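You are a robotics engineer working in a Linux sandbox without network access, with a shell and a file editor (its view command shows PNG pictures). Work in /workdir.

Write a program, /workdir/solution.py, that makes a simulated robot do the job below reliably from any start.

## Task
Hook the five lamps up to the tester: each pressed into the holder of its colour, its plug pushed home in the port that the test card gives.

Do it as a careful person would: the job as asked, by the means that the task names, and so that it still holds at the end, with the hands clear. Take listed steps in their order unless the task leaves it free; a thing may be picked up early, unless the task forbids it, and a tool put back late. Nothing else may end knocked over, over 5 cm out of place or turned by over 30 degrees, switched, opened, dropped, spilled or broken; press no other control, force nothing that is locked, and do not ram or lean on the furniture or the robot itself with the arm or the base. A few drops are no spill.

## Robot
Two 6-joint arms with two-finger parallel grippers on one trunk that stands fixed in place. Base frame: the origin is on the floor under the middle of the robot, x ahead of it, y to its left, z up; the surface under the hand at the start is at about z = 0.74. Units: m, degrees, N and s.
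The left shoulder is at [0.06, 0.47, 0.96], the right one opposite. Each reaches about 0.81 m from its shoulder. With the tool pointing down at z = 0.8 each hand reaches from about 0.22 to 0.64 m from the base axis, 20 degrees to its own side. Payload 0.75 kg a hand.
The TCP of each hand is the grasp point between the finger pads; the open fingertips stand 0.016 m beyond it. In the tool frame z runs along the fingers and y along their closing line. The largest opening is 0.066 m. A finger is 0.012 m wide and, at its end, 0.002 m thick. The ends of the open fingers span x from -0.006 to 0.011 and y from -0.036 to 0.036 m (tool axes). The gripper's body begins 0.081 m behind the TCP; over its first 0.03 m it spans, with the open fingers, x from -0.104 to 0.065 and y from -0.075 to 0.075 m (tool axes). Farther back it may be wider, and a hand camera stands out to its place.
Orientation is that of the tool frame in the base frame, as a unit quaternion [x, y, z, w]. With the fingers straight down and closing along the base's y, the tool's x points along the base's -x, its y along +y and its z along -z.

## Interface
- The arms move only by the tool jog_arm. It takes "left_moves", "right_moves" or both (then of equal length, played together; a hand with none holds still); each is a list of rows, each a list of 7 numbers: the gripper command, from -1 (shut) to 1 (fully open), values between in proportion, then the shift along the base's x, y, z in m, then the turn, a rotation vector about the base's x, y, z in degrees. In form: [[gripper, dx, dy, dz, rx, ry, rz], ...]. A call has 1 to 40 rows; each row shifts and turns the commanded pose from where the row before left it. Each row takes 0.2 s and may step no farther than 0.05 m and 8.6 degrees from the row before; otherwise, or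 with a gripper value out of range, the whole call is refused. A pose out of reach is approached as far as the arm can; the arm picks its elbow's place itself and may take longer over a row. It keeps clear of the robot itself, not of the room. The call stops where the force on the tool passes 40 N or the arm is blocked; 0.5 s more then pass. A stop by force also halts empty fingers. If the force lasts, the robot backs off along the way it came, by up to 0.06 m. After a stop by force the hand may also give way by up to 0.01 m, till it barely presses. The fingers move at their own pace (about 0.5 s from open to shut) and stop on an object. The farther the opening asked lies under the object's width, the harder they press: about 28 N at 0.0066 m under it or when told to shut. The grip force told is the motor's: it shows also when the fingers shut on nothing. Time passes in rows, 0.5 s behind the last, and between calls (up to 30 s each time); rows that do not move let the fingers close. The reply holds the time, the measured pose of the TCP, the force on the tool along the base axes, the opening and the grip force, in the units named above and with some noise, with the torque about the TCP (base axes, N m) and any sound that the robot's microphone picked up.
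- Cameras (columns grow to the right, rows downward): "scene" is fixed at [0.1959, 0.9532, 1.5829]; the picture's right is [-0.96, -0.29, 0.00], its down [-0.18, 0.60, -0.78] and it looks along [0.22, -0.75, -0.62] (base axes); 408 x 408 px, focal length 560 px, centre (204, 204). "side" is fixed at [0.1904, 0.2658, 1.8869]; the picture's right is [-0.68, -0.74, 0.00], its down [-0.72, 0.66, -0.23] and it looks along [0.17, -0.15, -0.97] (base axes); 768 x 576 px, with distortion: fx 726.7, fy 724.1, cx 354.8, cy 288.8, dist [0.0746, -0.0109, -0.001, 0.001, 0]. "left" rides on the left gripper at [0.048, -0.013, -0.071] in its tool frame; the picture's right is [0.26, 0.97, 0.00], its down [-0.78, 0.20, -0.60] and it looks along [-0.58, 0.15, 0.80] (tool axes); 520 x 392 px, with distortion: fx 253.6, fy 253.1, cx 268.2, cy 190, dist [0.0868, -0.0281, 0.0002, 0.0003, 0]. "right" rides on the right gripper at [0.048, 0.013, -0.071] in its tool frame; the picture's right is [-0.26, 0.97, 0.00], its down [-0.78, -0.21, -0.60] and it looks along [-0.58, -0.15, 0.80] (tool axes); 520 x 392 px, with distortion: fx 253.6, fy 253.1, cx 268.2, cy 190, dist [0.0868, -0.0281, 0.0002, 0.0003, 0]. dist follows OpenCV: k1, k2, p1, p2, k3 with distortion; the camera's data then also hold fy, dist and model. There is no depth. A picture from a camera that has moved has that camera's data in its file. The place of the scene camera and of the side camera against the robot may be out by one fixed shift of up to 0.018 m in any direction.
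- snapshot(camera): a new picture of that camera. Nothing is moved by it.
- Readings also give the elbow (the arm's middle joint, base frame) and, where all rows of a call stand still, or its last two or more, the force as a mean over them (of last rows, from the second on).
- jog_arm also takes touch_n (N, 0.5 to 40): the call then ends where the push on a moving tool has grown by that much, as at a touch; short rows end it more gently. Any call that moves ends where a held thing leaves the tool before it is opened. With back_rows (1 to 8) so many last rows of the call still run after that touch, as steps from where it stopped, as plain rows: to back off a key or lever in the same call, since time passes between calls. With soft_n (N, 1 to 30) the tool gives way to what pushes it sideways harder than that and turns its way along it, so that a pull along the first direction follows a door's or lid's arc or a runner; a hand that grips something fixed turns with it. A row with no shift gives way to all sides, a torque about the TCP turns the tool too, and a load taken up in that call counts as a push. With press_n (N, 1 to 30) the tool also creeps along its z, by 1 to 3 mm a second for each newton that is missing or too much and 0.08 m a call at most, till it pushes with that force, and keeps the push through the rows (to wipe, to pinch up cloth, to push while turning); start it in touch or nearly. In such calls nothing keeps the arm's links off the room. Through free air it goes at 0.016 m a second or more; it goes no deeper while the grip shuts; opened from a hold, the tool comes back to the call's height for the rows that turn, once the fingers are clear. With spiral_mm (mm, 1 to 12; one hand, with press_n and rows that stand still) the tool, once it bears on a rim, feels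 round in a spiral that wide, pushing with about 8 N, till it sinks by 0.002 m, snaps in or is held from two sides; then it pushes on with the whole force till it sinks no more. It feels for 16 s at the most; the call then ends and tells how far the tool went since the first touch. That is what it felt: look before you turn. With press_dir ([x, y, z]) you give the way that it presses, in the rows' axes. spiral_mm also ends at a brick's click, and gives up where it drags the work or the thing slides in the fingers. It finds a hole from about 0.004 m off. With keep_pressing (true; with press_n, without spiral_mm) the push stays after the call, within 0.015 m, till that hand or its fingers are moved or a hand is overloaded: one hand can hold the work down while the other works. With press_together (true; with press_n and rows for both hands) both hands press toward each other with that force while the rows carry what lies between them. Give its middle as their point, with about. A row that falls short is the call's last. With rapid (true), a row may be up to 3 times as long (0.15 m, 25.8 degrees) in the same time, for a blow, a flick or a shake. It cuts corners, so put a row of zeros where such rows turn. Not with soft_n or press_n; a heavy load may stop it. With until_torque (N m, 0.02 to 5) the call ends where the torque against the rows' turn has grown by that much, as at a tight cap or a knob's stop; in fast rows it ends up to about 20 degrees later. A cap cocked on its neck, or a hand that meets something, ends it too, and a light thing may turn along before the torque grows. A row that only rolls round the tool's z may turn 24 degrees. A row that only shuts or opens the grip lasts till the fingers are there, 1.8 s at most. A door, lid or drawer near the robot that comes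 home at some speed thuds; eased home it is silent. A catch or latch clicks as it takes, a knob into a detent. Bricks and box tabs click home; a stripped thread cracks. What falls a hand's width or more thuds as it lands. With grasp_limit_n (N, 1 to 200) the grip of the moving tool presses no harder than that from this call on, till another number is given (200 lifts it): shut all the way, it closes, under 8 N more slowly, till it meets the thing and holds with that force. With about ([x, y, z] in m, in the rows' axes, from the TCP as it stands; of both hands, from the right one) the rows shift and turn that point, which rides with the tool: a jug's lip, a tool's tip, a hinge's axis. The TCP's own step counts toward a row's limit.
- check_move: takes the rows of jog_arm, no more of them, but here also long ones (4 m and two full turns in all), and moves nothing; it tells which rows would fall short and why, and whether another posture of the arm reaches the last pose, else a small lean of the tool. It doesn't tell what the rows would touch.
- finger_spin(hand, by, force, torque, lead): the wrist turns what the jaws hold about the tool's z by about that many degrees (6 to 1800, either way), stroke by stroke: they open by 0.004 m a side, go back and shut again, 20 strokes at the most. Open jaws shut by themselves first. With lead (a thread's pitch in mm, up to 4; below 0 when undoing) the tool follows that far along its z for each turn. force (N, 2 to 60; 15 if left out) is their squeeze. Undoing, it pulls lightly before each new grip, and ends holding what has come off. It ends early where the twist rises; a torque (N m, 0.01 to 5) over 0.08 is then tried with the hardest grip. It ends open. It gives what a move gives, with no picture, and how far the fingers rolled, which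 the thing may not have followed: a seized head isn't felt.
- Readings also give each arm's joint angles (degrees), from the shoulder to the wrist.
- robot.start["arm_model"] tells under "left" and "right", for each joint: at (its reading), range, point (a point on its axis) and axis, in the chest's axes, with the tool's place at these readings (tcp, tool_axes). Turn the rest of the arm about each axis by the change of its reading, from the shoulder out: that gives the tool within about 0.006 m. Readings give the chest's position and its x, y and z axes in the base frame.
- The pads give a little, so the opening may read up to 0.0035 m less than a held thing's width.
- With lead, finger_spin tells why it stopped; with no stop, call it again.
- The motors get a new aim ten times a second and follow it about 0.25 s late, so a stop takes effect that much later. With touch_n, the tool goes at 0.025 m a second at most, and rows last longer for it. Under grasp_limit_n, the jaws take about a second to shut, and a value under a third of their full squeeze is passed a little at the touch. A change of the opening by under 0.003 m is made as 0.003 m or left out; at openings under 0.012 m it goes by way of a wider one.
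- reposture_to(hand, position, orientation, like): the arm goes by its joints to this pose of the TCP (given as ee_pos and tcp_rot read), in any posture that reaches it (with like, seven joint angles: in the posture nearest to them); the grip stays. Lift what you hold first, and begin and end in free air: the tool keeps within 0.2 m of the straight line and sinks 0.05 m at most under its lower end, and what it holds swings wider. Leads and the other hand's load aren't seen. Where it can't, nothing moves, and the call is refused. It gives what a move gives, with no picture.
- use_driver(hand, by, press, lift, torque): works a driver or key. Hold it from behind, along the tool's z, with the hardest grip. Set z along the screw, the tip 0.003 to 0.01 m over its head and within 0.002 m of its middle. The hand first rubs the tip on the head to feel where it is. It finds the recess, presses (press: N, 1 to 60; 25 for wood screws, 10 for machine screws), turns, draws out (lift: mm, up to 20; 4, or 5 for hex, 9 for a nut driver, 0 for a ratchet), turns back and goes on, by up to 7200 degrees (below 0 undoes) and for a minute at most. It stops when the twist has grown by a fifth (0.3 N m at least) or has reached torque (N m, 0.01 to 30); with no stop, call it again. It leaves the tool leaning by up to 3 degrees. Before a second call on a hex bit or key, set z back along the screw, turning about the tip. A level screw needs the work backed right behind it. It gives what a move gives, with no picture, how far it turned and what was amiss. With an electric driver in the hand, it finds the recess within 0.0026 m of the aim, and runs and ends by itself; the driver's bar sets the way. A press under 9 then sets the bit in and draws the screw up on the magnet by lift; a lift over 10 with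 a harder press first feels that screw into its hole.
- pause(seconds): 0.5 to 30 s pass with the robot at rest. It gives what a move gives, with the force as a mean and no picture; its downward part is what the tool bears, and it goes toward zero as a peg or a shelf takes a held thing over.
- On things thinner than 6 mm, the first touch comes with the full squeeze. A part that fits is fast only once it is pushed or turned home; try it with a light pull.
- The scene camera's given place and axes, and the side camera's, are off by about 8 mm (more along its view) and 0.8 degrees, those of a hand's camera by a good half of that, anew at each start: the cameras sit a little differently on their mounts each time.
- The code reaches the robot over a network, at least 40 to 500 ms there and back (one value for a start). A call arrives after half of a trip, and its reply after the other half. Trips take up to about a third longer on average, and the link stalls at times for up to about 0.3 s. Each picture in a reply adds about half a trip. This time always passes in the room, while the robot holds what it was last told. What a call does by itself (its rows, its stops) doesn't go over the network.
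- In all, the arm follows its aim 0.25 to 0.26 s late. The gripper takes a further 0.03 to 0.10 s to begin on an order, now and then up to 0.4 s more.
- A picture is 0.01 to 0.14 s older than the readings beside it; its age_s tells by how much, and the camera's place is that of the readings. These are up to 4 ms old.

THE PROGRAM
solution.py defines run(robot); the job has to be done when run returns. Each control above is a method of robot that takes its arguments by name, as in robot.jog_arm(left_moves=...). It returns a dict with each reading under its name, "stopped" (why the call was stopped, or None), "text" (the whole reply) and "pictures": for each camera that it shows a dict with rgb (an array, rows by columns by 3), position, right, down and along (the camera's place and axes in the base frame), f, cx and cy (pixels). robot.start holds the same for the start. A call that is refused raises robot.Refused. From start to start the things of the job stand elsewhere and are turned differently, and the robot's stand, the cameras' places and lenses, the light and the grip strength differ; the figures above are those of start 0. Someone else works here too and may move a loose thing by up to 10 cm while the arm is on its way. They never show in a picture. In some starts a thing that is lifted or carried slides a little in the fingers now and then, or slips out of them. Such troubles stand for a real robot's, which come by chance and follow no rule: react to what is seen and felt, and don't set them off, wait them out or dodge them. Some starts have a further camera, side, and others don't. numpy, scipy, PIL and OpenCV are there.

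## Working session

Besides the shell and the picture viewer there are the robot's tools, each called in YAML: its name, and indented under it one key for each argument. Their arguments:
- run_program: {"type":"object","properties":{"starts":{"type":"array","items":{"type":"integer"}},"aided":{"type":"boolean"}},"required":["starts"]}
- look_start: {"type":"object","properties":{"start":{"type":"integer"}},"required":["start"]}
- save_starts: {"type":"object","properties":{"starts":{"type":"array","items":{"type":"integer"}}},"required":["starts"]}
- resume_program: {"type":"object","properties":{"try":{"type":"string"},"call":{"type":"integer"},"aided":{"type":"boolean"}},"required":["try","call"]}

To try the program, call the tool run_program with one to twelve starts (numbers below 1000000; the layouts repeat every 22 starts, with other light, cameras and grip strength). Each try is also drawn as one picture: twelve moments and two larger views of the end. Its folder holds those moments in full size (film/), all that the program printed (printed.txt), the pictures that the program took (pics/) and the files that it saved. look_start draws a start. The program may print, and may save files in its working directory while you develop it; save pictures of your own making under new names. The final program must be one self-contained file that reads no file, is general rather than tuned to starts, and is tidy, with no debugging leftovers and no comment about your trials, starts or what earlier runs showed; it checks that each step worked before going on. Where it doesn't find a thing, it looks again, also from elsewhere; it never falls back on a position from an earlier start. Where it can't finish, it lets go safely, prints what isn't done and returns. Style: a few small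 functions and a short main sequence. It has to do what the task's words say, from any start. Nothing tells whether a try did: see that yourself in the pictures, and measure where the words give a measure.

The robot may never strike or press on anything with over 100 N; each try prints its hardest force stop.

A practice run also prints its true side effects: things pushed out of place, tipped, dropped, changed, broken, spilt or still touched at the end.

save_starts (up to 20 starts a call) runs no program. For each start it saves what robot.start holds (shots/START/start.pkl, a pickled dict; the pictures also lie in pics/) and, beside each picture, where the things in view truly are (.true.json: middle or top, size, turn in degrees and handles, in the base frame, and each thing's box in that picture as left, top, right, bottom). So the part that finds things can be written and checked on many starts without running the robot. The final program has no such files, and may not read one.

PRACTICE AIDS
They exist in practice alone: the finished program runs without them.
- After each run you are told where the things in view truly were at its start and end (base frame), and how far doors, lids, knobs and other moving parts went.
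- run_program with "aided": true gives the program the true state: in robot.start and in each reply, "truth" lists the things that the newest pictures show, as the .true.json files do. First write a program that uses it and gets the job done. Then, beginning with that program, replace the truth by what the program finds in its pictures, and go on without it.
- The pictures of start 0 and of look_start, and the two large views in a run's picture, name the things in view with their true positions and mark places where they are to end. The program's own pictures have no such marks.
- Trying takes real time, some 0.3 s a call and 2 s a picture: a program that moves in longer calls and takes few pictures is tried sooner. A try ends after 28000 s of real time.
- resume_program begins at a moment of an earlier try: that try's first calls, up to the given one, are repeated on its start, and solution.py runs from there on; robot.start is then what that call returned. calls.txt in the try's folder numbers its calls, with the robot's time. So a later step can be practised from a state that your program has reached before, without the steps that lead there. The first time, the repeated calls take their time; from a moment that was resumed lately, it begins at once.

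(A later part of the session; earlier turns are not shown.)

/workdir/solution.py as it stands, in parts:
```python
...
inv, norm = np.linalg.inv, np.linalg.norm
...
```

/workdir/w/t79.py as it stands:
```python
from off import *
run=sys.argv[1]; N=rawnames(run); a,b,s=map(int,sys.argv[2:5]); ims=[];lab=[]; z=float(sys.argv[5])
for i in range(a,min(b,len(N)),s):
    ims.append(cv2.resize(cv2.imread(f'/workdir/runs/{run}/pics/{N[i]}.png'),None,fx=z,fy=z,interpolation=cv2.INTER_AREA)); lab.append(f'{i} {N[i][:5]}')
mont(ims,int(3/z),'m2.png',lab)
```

run_program:
  starts: [522,523,524,526,527,528,529,530,532,533,535,537]

```text
start 522: the program ran to its end; ended at 984 s after 398 calls; force stops 0; side effects: none; picture: runs/069_start522/film.png
truly, at the start (base frame, m): orange lamp lead middle [0.375, 0.17, 0.747]; orange plate lamp middle [0.508, 0.217, 0.774], turned -92.0 degrees; orange lamp plug middle [0.331, 0.022, 0.746], turned -93.0 degrees; red lamp lead middle [0.323, -0.151, 0.747]; red plate lamp middle [0.477, -0.166, 0.774], turned -86.0 degrees; red lamp plug middle [0.243, -0.035, 0.746], turned -93.0 degrees; white lamp lead middle [0.345, 0.324, 0.747]; white plate lamp middle [0.511, 0.327, 0.774], turned -92.0 degrees; white lamp plug middle [0.228, 0.245, 0.746], turned 61.0 degrees; blue lamp lead middle [0.314, -0.224, 0.747]; blue plate lamp middle [0.481, -0.221, 0.774], turned -86.0 degrees; blue lamp plug middle [0.195, -0.149, 0.746], turned 127.0 degrees; green lamp lead middle [0.356, 0.252, 0.747]; green plate lamp middle [0.509, 0.272, 0.774], turned -92.0 degrees; green lamp plug middle [0.28, 0.133, 0.746], turned -84.0 degrees; lamp tester middle [0.418, 0.016, 0.768], turned -88.0 degrees
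truly, at the end (base frame, m): orange lamp lead middle [0.326, 0.075, 0.765]; orange plate lamp middle [0.414, 0.112, 0.807], turned -92.0 degrees; orange lamp plug middle [0.349, 0.014, 0.766], turned 91.0 degrees; red lamp lead middle [0.311, 0.054, 0.771]; red plate lamp middle [0.416, 0.064, 0.807], turned -64.0 degrees; red lamp plug middle [0.346, 0.11, 0.766], turned -89.0 degrees; white lamp lead middle [0.315, -0.001, 0.783]; white plate lamp middle [0.418, 0.016, 0.807], turned -115.0 degrees; white lamp plug middle [0.353, -0.082, 0.766], turned -83.0 degrees; blue lamp lead middle [0.304, -0.005, 0.763]; blue plate lamp middle [0.419, -0.032, 0.807], turned -72.0 degrees; blue lamp plug middle [0.347, 0.062, 0.766], turned -96.0 degrees; green lamp lead middle [0.335, -0.001, 0.774]; green plate lamp middle [0.421, -0.08, 0.807], turned -114.0 degrees; green lamp plug middle [0.351, -0.034, 0.766], turned -85.0 degrees; fixings packet middle [0.285, 0.47, 0.75], turned -4.0 degrees
truly, parts that move: brown kit mailer right inner wall turns from 90 (shut) to 0 (open) degrees: 0 at the start, 0 to 0 on the way, 0 at the end
All five lamps are hooked up.

start 523: the program ran to its end; ended at 938 s after 372 calls; force stops 0; side effects: none; picture: runs/069_start523/film.png
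truly, at the start (base frame, m): orange lamp lead middle [0.353, 0.232, 0.747]; orange plate lamp middle [0.476, 0.3, 0.774], turned -82.0 degrees; orange lamp plug middle [0.334, 0.078, 0.746], turned -84.0 degrees; red lamp lead middle [0.327, -0.127, 0.747]; red plate lamp middle [0.477, -0.169, 0.774], turned -96.0 degrees; red lamp plug middle [0.269, 0.001, 0.746], turned -103.0 degrees; white lamp lead middle [0.298, 0.379, 0.747]; white plate lamp middle [0.461, 0.409, 0.774], turned -82.0 degrees; white lamp plug middle [0.196, 0.282, 0.746], turned 70.0 degrees; blue lamp lead middle [0.306, -0.197, 0.747]; blue plate lamp middle [0.47, -0.224, 0.774], turned -96.0 degrees; blue lamp plug middle [0.202, -0.102, 0.746], turned 117.0 degrees; green lamp lead middle [0.321, 0.31, 0.747]; green plate lamp middle [0.469, 0.354, 0.774], turned -82.0 degrees; green lamp plug middle [0.265, 0.18, 0.746], turned -75.0 degrees; lamp rack middle [0.469, 0.354, 0.751], turned -82.0 degrees
truly, at the end (base frame, m): orange lamp lead middle [0.364, 0.116, 0.765]; orange plate lamp middle [0.471, 0.145, 0.807], turned -82.0 degrees; orange lamp plug middle [0.419, 0.04, 0.766], turned 99.0 degrees; red lamp lead middle [0.389, 0.078, 0.776]; red plate lamp middle [0.479, 0.098, 0.807], turned -61.0 degrees; red lamp plug middle [0.403, 0.134, 0.766], turned -131.0 degrees; white lamp lead middle [0.411, -0.035, 0.77]; white plate lamp middle [0.487, 0.051, 0.807], turned -64.0 degrees; white lamp plug middle [0.435, -0.055, 0.766], turned 104.0 degrees; blue lamp lead middle [0.385, 0.007, 0.761]; blue plate lamp middle [0.494, 0.003, 0.807], turned -63.0 degrees; blue lamp plug middle [0.411, 0.087, 0.766], turned -83.0 degrees; green lamp lead middle [0.422, -0.01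, 0.777]; green plate lamp middle [0.502, -0.044, 0.807], turned -112.0 degrees; green lamp plug middle [0.425, -0.008, 0.767], turned -99.0 degrees; gold bolt pot middle [0.375, -0.545, 0.769], turned 21.0 degrees
All five lamps are hooked up.

start 524: the program ran to its end; ended at 1163 s after 510 calls; force stops 1, the hardest at 40 N; side effects: none; picture: runs/069_start524/film.png
truly, at the start (base frame, m): orange lamp lead middle [0.421, 0.161, 0.747]; orange plate lamp middle [0.534, 0.245, 0.774], turned -75.0 degrees; orange lamp plug middle [0.422, 0.006, 0.746], turned -76.0 degrees; red lamp lead middle [0.444, -0.241, 0.747]; red plate lamp middle [0.585, -0.306, 0.774], turned -105.0 degrees; red lamp plug middle [0.406, -0.106, 0.746], turned -112.0 degrees; white lamp lead middle [0.347, 0.3, 0.747]; white plate lamp middle [0.505, 0.351, 0.774], turned -75.0 degrees; white lamp plug middle [0.259, 0.19, 0.746], turned 77.0 degrees; blue lamp lead middle [0.412, -0.307, 0.747]; blue plate lamp middle [0.57, -0.359, 0.774], turned -105.0 degrees; blue lamp plug middle [0.324, -0.197, 0.746], turned 108.0 degrees; green lamp lead middle [0.378, 0.234, 0.747]; green plate lamp middle [0.519, 0.298, 0.774], turned -75.0 degrees; green lamp plug middle [0.34, 0.098, 0.746], turned -67.0 degrees; lamp tester middle [0.517, -0.038, 0.768], turned -94.0 degrees
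truly, at the end (base frame, m): orange lamp lead middle [0.412, 0.053, 0.764]; orange plate lamp middle [0.522, 0.058, 0.807], turned -99.0 degrees; orange lamp plug middle [0.448, -0.034, 0.766], turned 85.0 degrees; red lamp lead middle [0.412, 0.033, 0.77]; red plate lamp middle [0.52, 0.01, 0.807], turned -66.0 degrees; red lamp plug middle [0.453, 0.062, 0.766], turned 131.0 degrees; white lamp lead middle [0.406, -0.058, 0.763]; white plate lamp middle [0.517, -0.038, 0.807], turned -113.0 degrees; white lamp plug middle [0.442, -0.13, 0.766], turned 141.0 degrees; blue lamp lead middle [0.408, -0.059, 0.765]; blue plate lamp middle [0.514, -0.086, 0.807], turned -92.0 degrees; blue lamp plug middle [0.451, 0.014, 0.766], turned -96.0 degrees; green lamp lead middle [0.437, -0.077, 0.763]; green plate lamp middle [0.511, -0.134, 0.807], turned -106.0 degrees; green lamp plug middle [0.445, -0.082, 0.766], turned 89.0 degrees; brown kit mailer right inner wall middle [0.365, 0.508, 0.741], turned to 0.0 degrees (shut 90.0, open 0.0)
truly, parts that move: brown kit mailer right inner wall turns from 90 (shut) to 0 (open) degrees: 0 at the start, 0 to 0 on the way, 0 at the end; brown kit mailer right front ear turns from 90 (shut) to 0 (open) degrees: -0 at the start, -0 to -0 on the way, -0 at the end
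the fingers did not get round the white plug; trying again
All five lamps are hooked up.

start 526: the program ran to its end; ended at 984 s after 430 calls; force stops 1, the hardest at 40 N; side effects: none; picture: runs/069_start526/film.png
truly, at the start (base frame, m): orange lamp lead middle [0.378, 0.036, 0.747]; orange plate lamp middle [0.492, 0.118, 0.774], turned -75.0 degrees; orange lamp plug middle [0.378, -0.119, 0.746], turned -77.0 degrees; red lamp lead middle [0.382, -0.332, 0.747]; red plate lamp middle [0.524, -0.392, 0.774], turned -104.0 degrees; red lamp plug middle [0.34, -0.197, 0.746], turned -111.0 degrees; white lamp lead middle [0.305, 0.175, 0.747]; white plate lamp middle [0.464, 0.225, 0.774], turned -75.0 degrees; white lamp plug middle [0.216, 0.066, 0.746], turned 77.0 degrees; blue lamp lead middle [0.352, -0.399, 0.747]; blue plate lamp middle [0.511, -0.446, 0.774], turned -104.0 degrees; blue lamp plug middle [0.261, -0.291, 0.746], turned 109.0 degrees; green lamp lead middle [0.336, 0.109, 0.747]; green plate lamp middle [0.478, 0.171, 0.774], turned -75.0 degrees; green lamp plug middle [0.297, -0.026, 0.746], turned -68.0 degrees; lamp tester middle [0.499, -0.144, 0.768], turned -87.0 degrees
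truly, at the end (base frame, m): orange lamp lead middle [0.418, -0.127, 0.772]; orange plate lamp middle [0.494, -0.048, 0.807], turned -105.0 degrees; orange lamp plug middle [0.429, -0.148, 0.767], turned 85.0 degrees; red lamp lead middle [0.38, -0.1, 0.763]; red plate lamp middle [0.497, -0.095, 0.807], turned -80.0 degrees; red lamp plug middle [0.425, -0.051, 0.766], turned 115.0 degrees; white lamp lead middle [0.398, -0.177, 0.758]; white plate lamp middle [0.499, -0.143, 0.807], turned -93.0 degrees; white lamp plug middle [0.435, -0.243, 0.766], turned 93.0 degrees; blue lamp lead middle [0.406, -0.18, 0.785]; blue plate lamp middle [0.502, -0.191, 0.807], turned -78.0 degrees; blue lamp plug middle [0.428, -0.099, 0.765], turned 153.0 degrees; green lamp lead middle [0.416, -0.2, 0.762]; green plate lamp middle [0.505, -0.239, 0.807], turned -98.0 degrees; green lamp plug middle [0.434, -0.195, 0.766], turned -88.0 degrees; brown kit mailer right outer wall middle [0.315, 0.477, 0.741], turned to 0.0 degrees (shut 90.0, open 0.0)
truly, parts that move: brown kit mailer right outer wall turns from 90 (shut) to 0 (open) degrees: 0 at the start, 0 to 0 on the way, 0 at the end
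All five lamps are hooked up.

start 527: the program ran to its end; ended at 1056 s after 476 calls; force stops 0; side effects: none; picture: runs/069_start527/film.png
truly, at the start (base frame, m): orange lamp lead middle [0.348, 0.202, 0.747]; orange plate lamp middle [0.487, 0.22, 0.774], turned -104.0 degrees; orange lamp plug middle [0.273, 0.067, 0.746], turned -106.0 degrees; red lamp lead middle [0.373, -0.183, 0.747]; red plate lamp middle [0.522, -0.228, 0.774], turned -97.0 degrees; red lamp plug middle [0.318, -0.054, 0.746], turned -104.0 degrees; white lamp lead middle [0.351, 0.359, 0.747]; white plate lamp middle [0.514, 0.326, 0.774], turned -104.0 degrees; white lamp plug middle [0.22, 0.307, 0.746], turned 48.0 degrees; blue lamp lead middle [0.351, -0.253, 0.747]; blue plate lamp middle [0.515, -0.282, 0.774], turned -97.0 degrees; blue lamp plug middle [0.249, -0.156, 0.746], turned 116.0 degrees; green lamp lead middle [0.346, 0.286, 0.747]; green plate lamp middle [0.5, 0.273, 0.774], turned -104.0 degrees; green lamp plug middle [0.246, 0.187, 0.746], turned -97.0 degrees; lamp tester middle [0.505, 0.002, 0.768], turned -89.0 degrees
truly, at the end (base frame, m): orange lamp lead middle [0.396, 0.09, 0.769]; orange plate lamp middle [0.503, 0.098, 0.807], turned -114.0 degrees; orange lamp plug middle [0.437, 0.001, 0.766], turned -84.0 degrees; red lamp lead middle [0.392, 0.037, 0.763]; red plate lamp middle [0.504, 0.05, 0.807], turned -65.0 degrees; red lamp plug middle [0.435, 0.097, 0.766], turned -96.0 degrees; white lamp lead middle [0.416, -0.049, 0.773]; white plate lamp middle [0.505, 0.002, 0.807], turned -136.0 degrees; white lamp plug middle [0.439, -0.095, 0.766], turned 64.0 degrees; blue lamp lead middle [0.393,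 -0.021, 0.763]; blue plate lamp middle [0.506, -0.046, 0.807], turned -74.0 degrees; blue lamp plug middle [0.436, 0.049, 0.766], turned -94.0 degrees; green lamp lead middle [0.397, -0.073, 0.763]; green plate lamp middle [0.507, -0.094, 0.807], turned -108.0 degrees; green lamp plug middle [0.438, -0.048, 0.766], turned 91.0 degrees; fixings packet middle [0.285, 0.47, 0.75], turned -4.0 degrees
All five lamps are hooked up.

start 528: the program ran to its end; ended at 1314 s after 517 calls; force stops 1, the hardest at 40 N; side effects: none; picture: runs/069_start528/film.png
truly, at the start (base frame, m): orange lamp lead middle [0.454, 0.211, 0.747]; orange plate lamp middle [0.583, 0.267, 0.774], turned -88.0 degrees; orange lamp plug middle [0.42, 0.06, 0.746], turned -89.0 degrees; red lamp lead middle [0.446, -0.164, 0.747]; red plate lamp middle [0.598, -0.192, 0.774], turned -91.0 degrees; red lamp plug middle [0.376, -0.042, 0.746], turned -98.0 degrees; white lamp lead middle [0.413, 0.363, 0.747]; white plate lamp middle [0.578, 0.377, 0.774], turned -88.0 degrees; white lamp plug middle [0.302, 0.276, 0.746], turned 64.0 degrees; blue lamp lead middle [0.431, -0.236, 0.747]; blue plate lamp middle [0.597, -0.247, 0.774], turned -91.0 degrees; blue lamp plug middle [0.319, -0.151, 0.746], turned 122.0 degrees; green lamp lead middle [0.429, 0.291, 0.747]; green plate lamp middle [0.58, 0.322, 0.774], turned -88.0 degrees; green lamp plug middle [0.361, 0.168, 0.746], turned -80.0 degrees; lamp tester middle [0.533, 0.048, 0.768], turned -90.0 degrees
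truly, at the end (base frame, m): orange lamp lead middle [0.436, 0.07, 0.768]; orange plate lamp middle [0.529, 0.139, 0.807], turned -85.0 degrees; orange lamp plug middle [0.465, 0.04, 0.766], turned -88.0 degrees; red lamp lead middle [0.458, 0.086, 0.783]; red plate lamp middle [0.531, 0.091, 0.807], turned -64.0 degrees; red lamp plug middle [0.46, 0.136, 0.766], turned -5.0 degrees; white lamp lead middle [0.437, 0.042, 0.773]; white plate lamp middle [0.534, 0.043, 0.807], turned -114.0 degrees; white lamp plug middle [0.47, -0.056, 0.766], turned 92.0 degrees; blue lamp lead middle [0.424, 0.01, 0.767]; blue plate lamp middle [0.536, -0.005, 0.807], turned -64.0 degrees; blue lamp plug middle [0.462, 0.087, 0.766], turned -85.0 degrees; green lamp lead middle [0.447, 0.022, 0.769]; green plate lamp middle [0.539, -0.053, 0.807], turned -113.0 degrees; green lamp plug middle [0.468, -0.008, 0.766], turned -82.0 degrees; fixings packet middle [0.385, 0.52, 0.75], turned -4.0 degrees
the white plug slipped out of the fingers; trying again
All five lamps are hooked up.

start 529: the program ran to its end; ended at 3783 s after 1227 calls; force stops 22, the hardest at 54 N; side effects: none; picture: runs/069_start529/film.png
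truly, at the start (base frame, m): orange lamp lead middle [0.413, 0.131, 0.747]; orange plate lamp middle [0.553, 0.13, 0.774], turned -112.0 degrees; orange lamp plug middle [0.321, 0.006, 0.746], turned -113.0 degrees; red lamp lead middle [0.402, -0.268, 0.747]; red plate lamp middle [0.553, -0.299, 0.774], turned -93.0 degrees; red lamp plug middle [0.335, -0.144, 0.746], turned -99.0 degrees; white lamp lead middle [0.437, 0.286, 0.747]; white plate lamp middle [0.594, 0.232, 0.774], turned -112.0 degrees; white lamp plug middle [0.3, 0.252, 0.746], turned 41.0 degrees; blue lamp lead middle [0.385, -0.339, 0.747]; blue plate lamp middle [0.551, -0.354, 0.774], turned -93.0 degrees; blue lamp plug middle [0.275, -0.251, 0.746], turned 120.0 degrees; green lamp lead middle [0.422, 0.215, 0.747]; green plate lamp middle [0.573, 0.181, 0.774], turned -112.0 degrees; green lamp plug middle [0.31, 0.129, 0.746], turned -104.0 degrees; lamp tester middle [0.496, -0.068, 0.768], turned -86.0 degrees
truly, at the end (base frame, m): orange lamp lead middle [0.27, -0.076, 0.744]; orange plate lamp middle [0.316, 0.029, 0.751], turned -119.0 degrees; orange lamp plug middle [0.368, -0.165, 0.747], turned -150.0 degrees; red lamp lead middle [0.253, -0.169, 0.768]; red plate lamp middle [0.304, -0.06, 0.81], turned -1.0 degrees; red lamp plug middle [0.235, -0.108, 0.769], turned -26.0 degrees; white lamp lead middle [0.261, -0.107, 0.777]; white plate lamp middle [0.337, -0.159, 0.75], turned 145.0 degrees; white lamp plug middle [0.194, -0.066, 0.671], turned 162.0 degrees; blue lamp lead middle [0.355, -0.225, 0.756]; blue plate lamp middle [0.343, -0.164, 0.77], turned 28.0 degrees; blue lamp plug middle [0.282, -0.139, 0.755], turned 84.0 degrees; green lamp lead middle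 [0.304, -0.137, 0.773]; green plate lamp middle [0.44, -0.109, 0.808], turned -98.0 degrees; green lamp plug middle [0.225, -0.118, 0.748], turned 161.0 degrees; brown kit mailer right inner wall middle [0.365, 0.508, 0.741], turned to 0.0 degrees (shut 90.0, open 0.0)
truly, parts that move: brown kit mailer right inner wall turns from 90 (shut) to 0 (open) degrees: 0 at the start, 0 to 0 on the way, 0 at the end
the left arm was stopped; trying again
the left arm was stopped; trying again
the left arm was stopped; trying again
the left arm was stopped; trying again
the left arm was stopped; trying again
the left arm was stopped; trying again
the left arm was stopped; trying again
the orange lamp does not show from near by; trying again
the left arm was stopped; trying again
the fingers did not get round the orange plug; trying again
the right arm was stopped; trying again
the orange plug is not where it was; trying again
the orange lamp does not show from near by; trying again
the fingers did not get round the orange lamp; trying again
the right arm was stopped; trying again
the orange lamp does not show from near by; trying again
the white lamp did not go into its socket; trying again
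the fingers did not get round the white lamp; trying again
the white lamp does not show from near by; trying again
the right arm was stopped; trying again
the white plug is not where it was; trying again
the white plug is not where it was; trying again
the fingers did not get round the white plug; trying again
the right arm was stopped; trying again
the white lamp is not where it was; trying again
the white lamp does not show from near by; trying again
no hand can get at the white lamp; trying again
the blue lamp did not go into its socket; trying again
the tester was not found
Not done: orange lamp, white lamp, blue lamp, orange plug, white plug, blue plug, green plug

start 530: the program ran to its end; ended at 1015 s after 425 calls; force stops 0; side effects: none; picture: runs/069_start530/film.png
truly, at the start (base frame, m): orange lamp lead middle [0.433, -0.032, 0.747]; orange plate lamp middle [0.552, 0.043, 0.774], turned -79.0 degrees; orange lamp plug middle [0.423, -0.186, 0.746], turned -81.0 degrees; red lamp lead middle [0.397, -0.316, 0.747]; red plate lamp middle [0.551, -0.329, 0.774], turned -86.0 degrees; red lamp plug middle [0.316, -0.201, 0.746], turned -93.0 degrees; white lamp lead middle [0.369, 0.112, 0.747]; white plate lamp middle [0.531, 0.151, 0.774], turned -79.0 degrees; white lamp plug middle [0.273, 0.009, 0.746], turned 73.0 degrees; blue lamp lead middle [0.389, -0.389, 0.747]; blue plate lamp middle [0.555, -0.384, 0.774], turned -86.0 degrees; blue lamp plug middle [0.269, -0.315, 0.746], turned 127.0 degrees; green lamp lead middle [0.396, 0.044, 0.747]; green plate lamp middle [0.541, 0.097, 0.774], turned -79.0 degrees; green lamp plug middle [0.348, -0.088, 0.746], turned -72.0 degrees; lamp rack middle [0.542,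 0.097, 0.751], turned -79.0 degrees
truly, at the end (base frame, m): orange lamp lead middle [0.442, -0.084, 0.77]; orange plate lamp middle [0.524, -0.054, 0.807], turned -92.0 degrees; orange lamp plug middle [0.473, -0.16, 0.766], turned 60.0 degrees; red lamp lead middle [0.418, -0.115, 0.762]; red plate lamp middle [0.532, -0.101, 0.807], turned -77.0 degrees; red lamp plug middle [0.456, -0.066, 0.766], turned 157.0 degrees; white lamp lead middle [0.442, -0.187, 0.763]; white plate lamp middle [0.541, -0.148, 0.807], turned -87.0 degrees; white lamp plug middle [0.49, -0.255, 0.766], turned -75.0 degrees; blue lamp lead middle [0.432, -0.195, 0.772]; blue plate lamp middle [0.549, -0.195, 0.807], turned -55.0 degrees; blue lamp plug middle [0.465, -0.113, 0.765], turned -64.0 degrees; green lamp lead middle [0.463, -0.208, 0.763]; green plate lamp middle [0.558, -0.242, 0.807], turned -88.0 degrees; green lamp plug middle [0.482, -0.207, 0.766], turned -86.0 degrees; brown kit mailer right front ear middle [0.323, 0.485, 0.741], turned to -0.0 degrees (shut 90.0, open 0.0)
truly, parts that move: brown kit mailer right front ear turns from 90 (shut) to 0 (open) degrees: -0 at the start, -0 to -0 on the way, -0 at the end
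All five lamps are hooked up.

start 532: the program ran to its end; ended at 916 s after 411 calls; force stops 0; side effects: none; picture: runs/069_start532/film.png
truly, at the start (base frame, m): orange lamp lead middle [0.391, 0.066, 0.747]; orange plate lamp middle [0.511, 0.139, 0.774], turned -80.0 degrees; orange lamp plug middle [0.378, -0.088, 0.746], turned -82.0 degrees; red lamp lead middle [0.317, -0.296, 0.747]; red plate lamp middle [0.461, -0.352, 0.774], turned -102.0 degrees; red lamp plug middle [0.271, -0.163, 0.746], turned -109.0 degrees; white lamp lead middle [0.329, 0.211, 0.747]; white plate lamp middle [0.492, 0.247, 0.774], turned -80.0 degrees; white lamp plug middle [0.231, 0.11, 0.746], turned 72.0 degrees; blue lamp lead middle [0.289, -0.364, 0.747]; blue plate lamp middle [0.45, -0.406, 0.774], turned -102.0 degrees; blue lamp plug middle [0.195, -0.259, 0.746], turned 111.0 degrees; green lamp lead middle [0.355, 0.142, 0.747]; green plate lamp middle [0.501, 0.193, 0.774], turned -80.0 degrees; green lamp plug middle [0.305, 0.011, 0.746], turned -72.0 degrees; lamp rack middle [0.456, -0.379, 0.751], turned -102.0 degrees
truly, at the end (base frame, m): orange lamp lead middle [0.397, -0.076, 0.767]; orange plate lamp middle [0.478, -0.059, 0.807], turned -103.0 degrees; orange lamp plug middle [0.424, -0.164, 0.766], turned 98.0 degrees; red lamp lead middle [0.39, -0.129, 0.774]; red plate lamp middle [0.485, -0.107, 0.807], turned -73.0 degrees; red lamp plug middle [0.41, -0.069, 0.766], turned 91.0 degrees; white lamp lead middle [0.393, -0.187, 0.761]; white plate lamp middle [0.491, -0.154, 0.807], turned -83.0 degrees; white lamp plug middle [0.437, -0.259, 0.766], turned -80.0 degrees; blue lamp lead middle [0.374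, -0.179, 0.771]; blue plate lamp middle [0.498, -0.202, 0.807], turned -93.0 degrees; blue lamp plug middle [0.417, -0.116, 0.766], turned 98.0 degrees; green lamp lead middle [0.402, -0.222, 0.764]; green plate lamp middle [0.505, -0.249, 0.807], turned -103.0 degrees; green lamp plug middle [0.428, -0.211, 0.767], turned -95.0 degrees; brown kit mailer right outer wall middle [0.315, 0.477, 0.741], turned to 0.0 degrees (shut 90.0, open 0.0)
truly, parts that move: brown kit mailer right outer wall turns from 90 (shut) to 0 (open) degrees: 0 at the start, 0 to 0 on the way, 0 at the end
All five lamps are hooked up.

start 533: the program ran to its end; ended at 947 s after 424 calls; force stops 0; side effects: none; picture: runs/069_start533/film.png
truly, at the start (base frame, m): orange lamp lead middle [0.348, 0.126, 0.747]; orange plate lamp middle [0.479, 0.174, 0.774], turned -91.0 degrees; orange lamp plug middle [0.305, -0.023, 0.746], turned -93.0 degrees; red lamp lead middle [0.318, -0.203, 0.747]; red plate lamp middle [0.472, -0.214, 0.774], turned -85.0 degrees; red lamp plug middle [0.235, -0.088, 0.746], turned -92.0 degrees; white lamp lead middle [0.316, 0.28, 0.747]; white plate lamp middle [0.482, 0.284, 0.774], turned -91.0 degrees; white lamp plug middle [0.2, 0.2, 0.746], turned 61.0 degrees; blue lamp lead middle [0.311, -0.276, 0.747]; blue plate lamp middle [0.477, -0.269, 0.774], turned -85.0 degrees; blue lamp plug middle [0.19, -0.203, 0.746], turned 128.0 degrees; green lamp lead middle [0.327, 0.208, 0.747]; green plate lamp middle [0.481, 0.229, 0.774], turned -91.0 degrees; green lamp plug middle [0.252, 0.089, 0.746], turned -84.0 degrees; lamp rack middle [0.481, 0.229, 0.751], turned -91.0 degrees
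truly, at the end (base frame, m): orange lamp lead middle [0.322, 0.073, 0.765]; orange plate lamp middle [0.438, 0.077, 0.807], turned -101.0 degrees; orange lamp plug middle [0.359, -0.01, 0.766], turned 83.0 degrees; red lamp lead middle [0.318, 0.032, 0.766]; red plate lamp middle [0.433, 0.03, 0.807], turned -73.0 degrees; red lamp plug middle [0.37, 0.085, 0.766], turned -97.0 degrees; white lamp lead middle [0.324, -0.065, 0.771]; white plate lamp middle [0.427, -0.018, 0.807], turned -111.0 degrees; white lamp plug middle [0.348, -0.106, 0.766], turned 88.0 degrees; blue lamp lead middle [0.31, -0.03, 0.771]; blue plate lamp middle [0.422, -0.066, 0.807], turned -85.0 degrees; blue lamp plug middle [0.364, 0.038, 0.766], turned -105.0 degrees; green lamp lead middle [0.308, -0.082, 0.77]; green plate lamp middle [0.417, -0.114, 0.807], turned -130.0 degrees; green lamp plug middle [0.354, -0.058, 0.766], turned -96.0 degrees; fixings packet middle [0.285, 0.47, 0.75], turned -4.0 degrees
All five lamps are hooked up.

start 535: the program ran to its end; ended at 1346 s after 464 calls; force stops 0; side effects: none; picture: runs/069_start535/film.png
truly, at the start (base frame, m): orange lamp lead middle [0.352, 0.174, 0.747]; orange plate lamp middle [0.471, 0.25, 0.774], turned -79.0 degrees; orange lamp plug middle [0.342, 0.02, 0.746], turned -80.0 degrees; red lamp lead middle [0.319, -0.159, 0.747]; red plate lamp middle [0.473, -0.179, 0.774], turned -88.0 degrees; red lamp plug middle [0.243, -0.041, 0.746], turned -95.0 degrees; white lamp lead middle [0.288, 0.318, 0.747]; white plate lamp middle [0.45, 0.358, 0.774], turned -79.0 degrees; white lamp plug middle [0.192, 0.215, 0.746], turned 73.0 degrees; blue lamp lead middle [0.308, -0.231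, 0.747]; blue plate lamp middle [0.475, -0.234, 0.774], turned -88.0 degrees; blue lamp plug middle [0.192, -0.152, 0.746], turned 125.0 degrees; green lamp lead middle [0.315, 0.25, 0.747]; green plate lamp middle [0.46, 0.304, 0.774], turned -79.0 degrees; green lamp plug middle [0.267, 0.118, 0.746], turned -71.0 degrees; lamp tester middle [0.5, 0.035, 0.768], turned -90.0 degrees
truly, at the end (base frame, m): orange lamp lead middle [0.413, 0.112, 0.78]; orange plate lamp middle [0.501, 0.131, 0.807], turned -97.0 degrees; orange lamp plug middle [0.432, 0.036, 0.766], turned 71.0 degrees; red lamp lead middle [0.401, 0.108, 0.762]; red plate lamp middle [0.5, 0.083, 0.807], turned -68.0 degrees; red lamp plug middle [0.432, 0.132, 0.766], turned -94.0 degrees; white lamp lead middle [0.392, 0.017, 0.762]; white plate lamp middle [0.5, 0.035, 0.807], turned -99.0 degrees; white lamp plug middle [0.431, -0.06, 0.766], turned -89.0 degrees; blue lamp lead middle [0.39, 0.01, 0.762]; blue plate lamp middle [0.5, -0.013, 0.807], turned -62.0 degrees; blue lamp plug middle [0.432, 0.084, 0.766], turned -92.0 degrees; green lamp lead middle [0.405, 0.0, 0.768]; green plate lamp middle [0.5, -0.061, 0.807], turned -115.0 degrees; green lamp plug middle [0.43, -0.012, 0.767], turned -106.0 degrees; gold bolt pot middle [0.375, -0.545, 0.769], turned 21.0 degrees
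the white plug is not where it was; trying again
the white plug is not where it was; trying again
All five lamps are hooked up.

start 537: the program ran to its end; ended at 1138 s after 463 calls; force stops 0; side effects: none; picture: runs/069_start537/film.png
truly, at the start (base frame, m): orange lamp lead middle [0.454, 0.171, 0.747]; orange plate lamp middle [0.593, 0.188, 0.774], turned -104.0 degrees; orange lamp plug middle [0.379, 0.036, 0.746], turned -106.0 degrees; red lamp lead middle [0.384, -0.252, 0.747]; red plate lamp middle [0.537, -0.276, 0.774], turned -90.0 degrees; red lamp plug middle [0.312, -0.132, 0.746], turned -97.0 degrees; white lamp lead middle [0.458, 0.329, 0.747]; white plate lamp middle [0.621, 0.295, 0.774], turned -104.0 degrees; white lamp plug middle [0.327, 0.277, 0.746], turned 48.0 degrees; blue lamp lead middle [0.371, -0.324, 0.747]; blue plate lamp middle [0.538, -0.331, 0.774], turned -90.0 degrees; blue lamp plug middle [0.257, -0.242, 0.746], turned 123.0 degrees; green lamp lead middle [0.453, 0.256, 0.747]; green plate lamp middle [0.607, 0.242, 0.774], turned -104.0 degrees; green lamp plug middle [0.353, 0.156, 0.746], turned -97.0 degrees; lamp tester middle [0.533, -0.059, 0.768], turned -105.0 degrees
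truly, at the end (base frame, m): orange lamp lead middle [0.454, 0.056, 0.765]; orange plate lamp middle [0.558, 0.034, 0.807], turned -133.0 degrees; orange lamp plug middle [0.467, -0.041, 0.766], turned -100.0 degrees; red lamp lead middle [0.437, 0.002, 0.766]; red plate lamp middle [0.545, -0.012, 0.807], turned -67.0 degrees; red lamp plug middle [0.491, 0.051, 0.766], turned -106.0 degrees; white lamp lead middle [0.443, -0.027, 0.773]; white plate lamp middle [0.533, -0.059, 0.807], turned -145.0 degrees; white lamp plug middle [0.443, -0.134, 0.766], turned -166.0 degrees; blue lamp lead middle [0.423, -0.066, 0.768]; blue plate lamp middle [0.521, -0.105, 0.807], turned -81.0 degrees; blue lamp plug middle [0.479, 0.005, 0.766], turned -106.0 degrees; green lamp lead middle [0.451, -0.067, 0.788]; green plate lamp middle [0.509, -0.152, 0.807], turned -141.0 degrees; green lamp plug middle [0.455, -0.088, 0.766], turned 72.0 degrees; fixings packet middle [0.335, 0.42, 0.75], turned -4.0 degrees
truly, parts that move: brown kit mailer right inner wall turns from 90 (shut) to 0 (open) degrees: 0 at the start, 0 to 0 on the way, 0 at the end
All five lamps are hooked up.
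```

```bash
cd /workdir; cmp solution.py runs/069_start529/solution.py && echo "solution.py is the tried version"; python3 - <<'E'
import numpy as np
D={522:([414,112,416,64,418,16,419,-32,421,-80],[349,14,346,110,353,-82,347,62,351,-34]),
523:([471,145,479,98,487,51,494,3,502,-44],[419,40,403,134,435,-55,411,87,425,-8]),
524:([522,58,520,10,517,-38,514,-86,511,-134],[448,-34,453,62,442,-130,451,14,445,-82]),
526:([494,-48,497,-95,499,-143,502,-191,505,-239],[429,-148,425,-51,435,-243,428,-99,434,-195]),
527:([503,98,504,50,505,2,506,-46,507,-94],[437,1,435,97,439,-95,436,49,438,-48]),
528:([529,139,531,91,534,43,536,-5,539,-53],[465,40,460,136,470,-56,462,87,468,-8]),
530:([524,-54,532,-101,541,-148,549,-195,558,-242],[473,-160,456,-66,490,-255,465,-113,482,-207]),
532:([478,-59,485,-107,491,-154,498,-202,505,-249],[424,-164,410,-69,437,-259,417,-116,428,-211]),
533:([438,77,433,30,427,-18,422,-66,417,-114],[359,-10,370,85,348,-106,364,38,354,-58]),
535:([501,131,500,83,500,35,500,-13,500,-61],[432,36,432,132,431,-60,432,84,430,-12]),
537:([558,34,545,-12,533,-59,521,-105,509,-152],[467,-41,491,51,443,-134,479,5,455,-88])}
for s,(L,P) in D.items():
    L=np.reshape(L,(5,2)).astype(float);P=np.reshape(P,(5,2)); c=L.mean(0); y=np.polyfit([2,1,0,-1,-2],L,1)[0]; y/=np.linalg.norm(y); x=np.array([y[1],-y[0]])
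    print(s,'depth',((P-c)@x).round(1),'port',(3-(P-c)@y/48).round(1))
E
grep -n "#" solution.py | grep -v -- "-----" | cut -c1-200; cd w; timeout 60 python3 t79.py 069_start529 24 96 1 0.3
```

```text
solution.py is the tried version
522 depth [-68.6 -68.2 -68.  -68.9 -68.3] port [3. 1. 5. 2. 4.]
523 depth [-68.4 -69.1 -67.9 -68.8 -70.2] port [3. 1. 5. 2. 4.]
524 depth [-68.9 -69.5 -69.3 -68.7 -69.1] port [3. 1. 5. 2. 4.]
526 depth [-70.6 -69.1 -69.9 -68.8 -68.2] port [3. 1. 5. 2. 4.]
527 depth [-68. -68. -68. -68. -68.] port [3. 1. 5. 2. 4.]
528 depth [-68.9 -68.9 -68.9 -69.4 -68.4] port [3. 1. 5. 2. 4.]
530 depth [-68.9 -68.9 -69.  -68.4 -68.4] port [3. 1. 5. 2. 4.]
532 depth [-68.1 -68.7 -68.5 -68.3 -70.7] port [3. 1. 5. 2. 4.]
533 depth [-68.9 -68.4 -69.2 -69.2 -68.6] port [3. 1. 5. 2. 4.]
535 depth [-68.2 -68.6 -68.8 -68.4 -70. ] port [3. 1. 5. 2. 4.]
537 depth [-68.6 -68.7 -68.2 -68.6 -68.2] port [3. 1. 5. 2. 4.]
459:        a, glass = unit(eye * [0, 1, 1]), tint(self.colour) if norm(eye) > 0.15 else ANY    # from near by, the dome mirrors the gripper
520:..####  .####.  .####.  ...##.  ######
521:######  ##..##  ##..##  ..###.  ##....
522:######  ##..##  ##..##  ..###.  ##....
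523:...###  ....##  ....##  .####.  #####.
524:...###  ...###  ..###.  .#.##.  ##..##
525:...###  ..###.  ....##  ##.##.  ....##
526:...###  .###..  ##..##  ######  ##..##
527:...###  ###...  ##..##  ######  ##..##
528:...###  ######  .####.  ...##.  .####.
573:    shapes = np.array([[[c == '#' for c in word] for word in row.split()] for row in DIGITS.strip().split('\n')], np.float32).swapaxes(0, 1)
604:    PLAY = np.radians([0.9, 2.2, 1.1])                  # how far friction lets a big joint's aim go to and fro without moving it
605:    GIVE = np.radians([0.5, 0.32, 0.38, 3, 0.65, 3])    # how far each joint gives for one N m
1151:        M = M @ turn('X', 180 * (M[:3, 1] @ thing.pose[:3, 1] < 0))    # the grip was planned for this way up
1241:        for shift in (0.008 * Z - 0.08 * X, 0.008 * Z) if thing.pinched else (0.03 * Z,):    # coming in low draws a curled lead out
```

View /workdir/runs/069_start529/film.png

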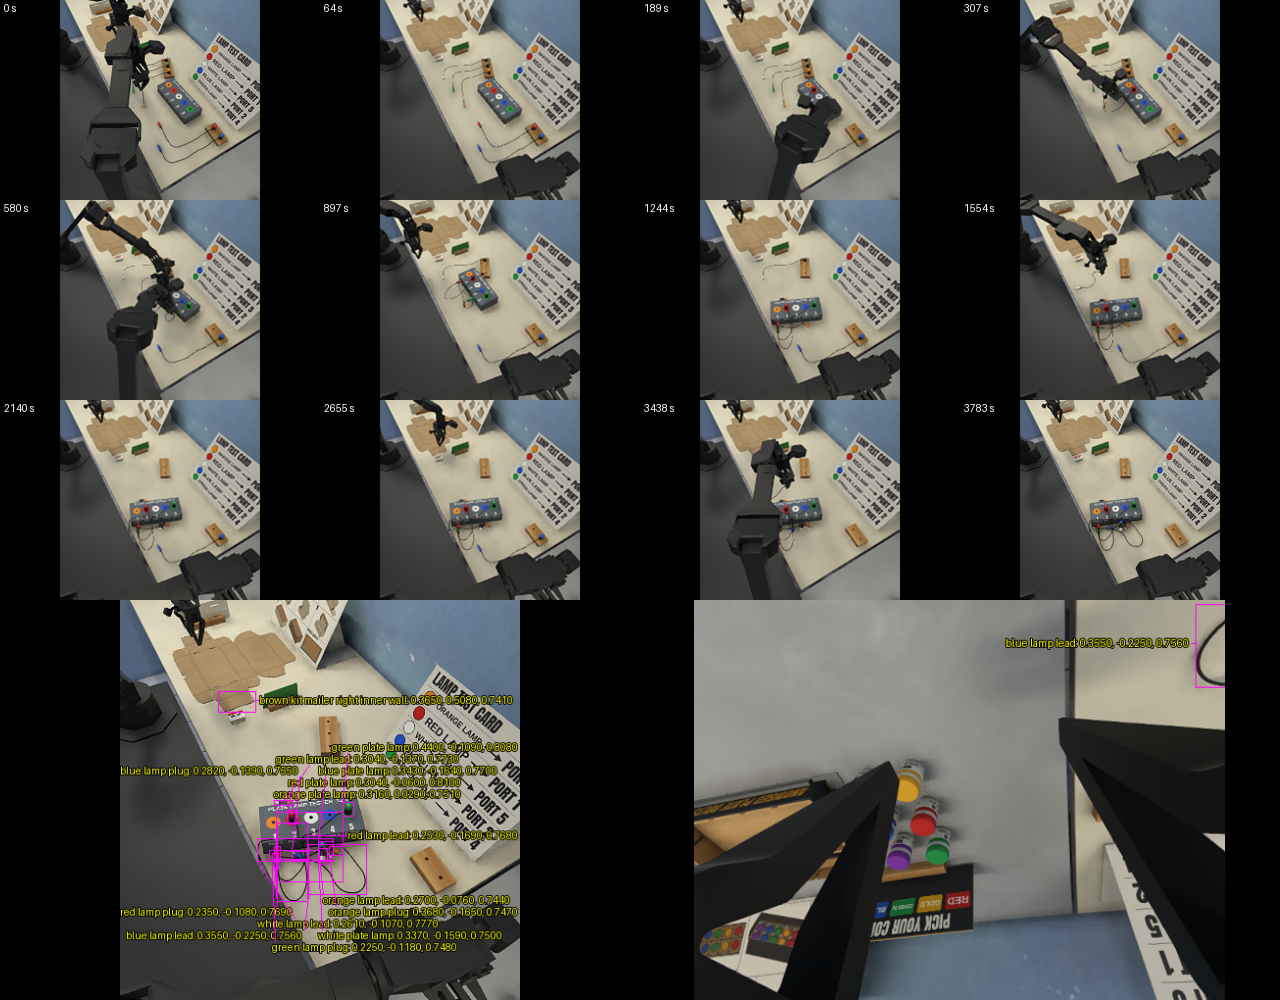

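View /workdir/w/m2.png

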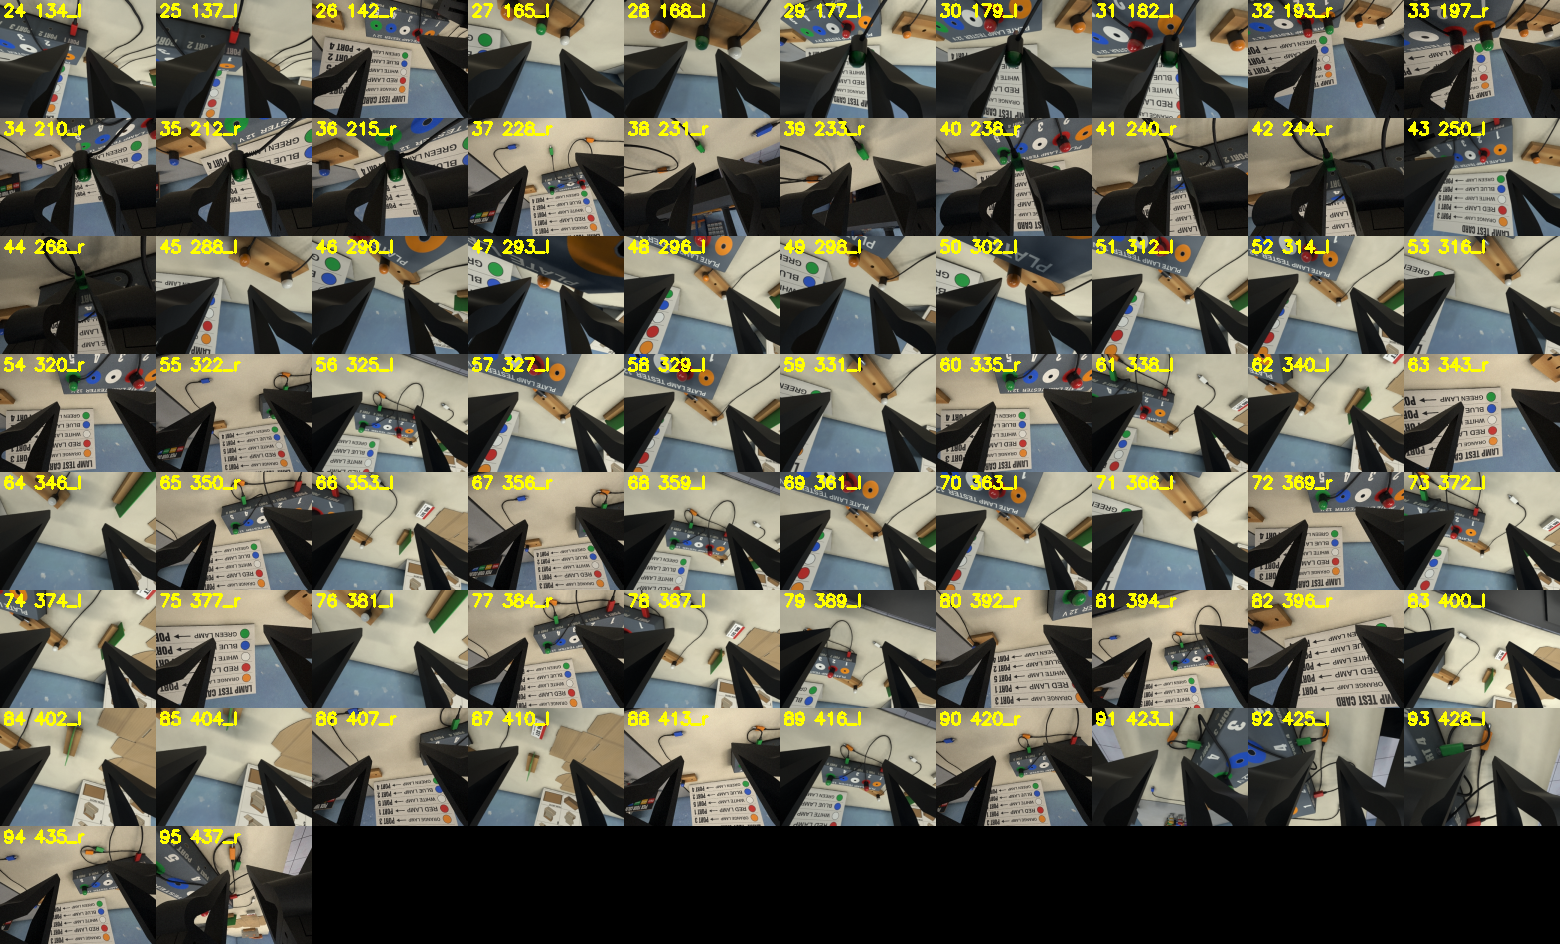

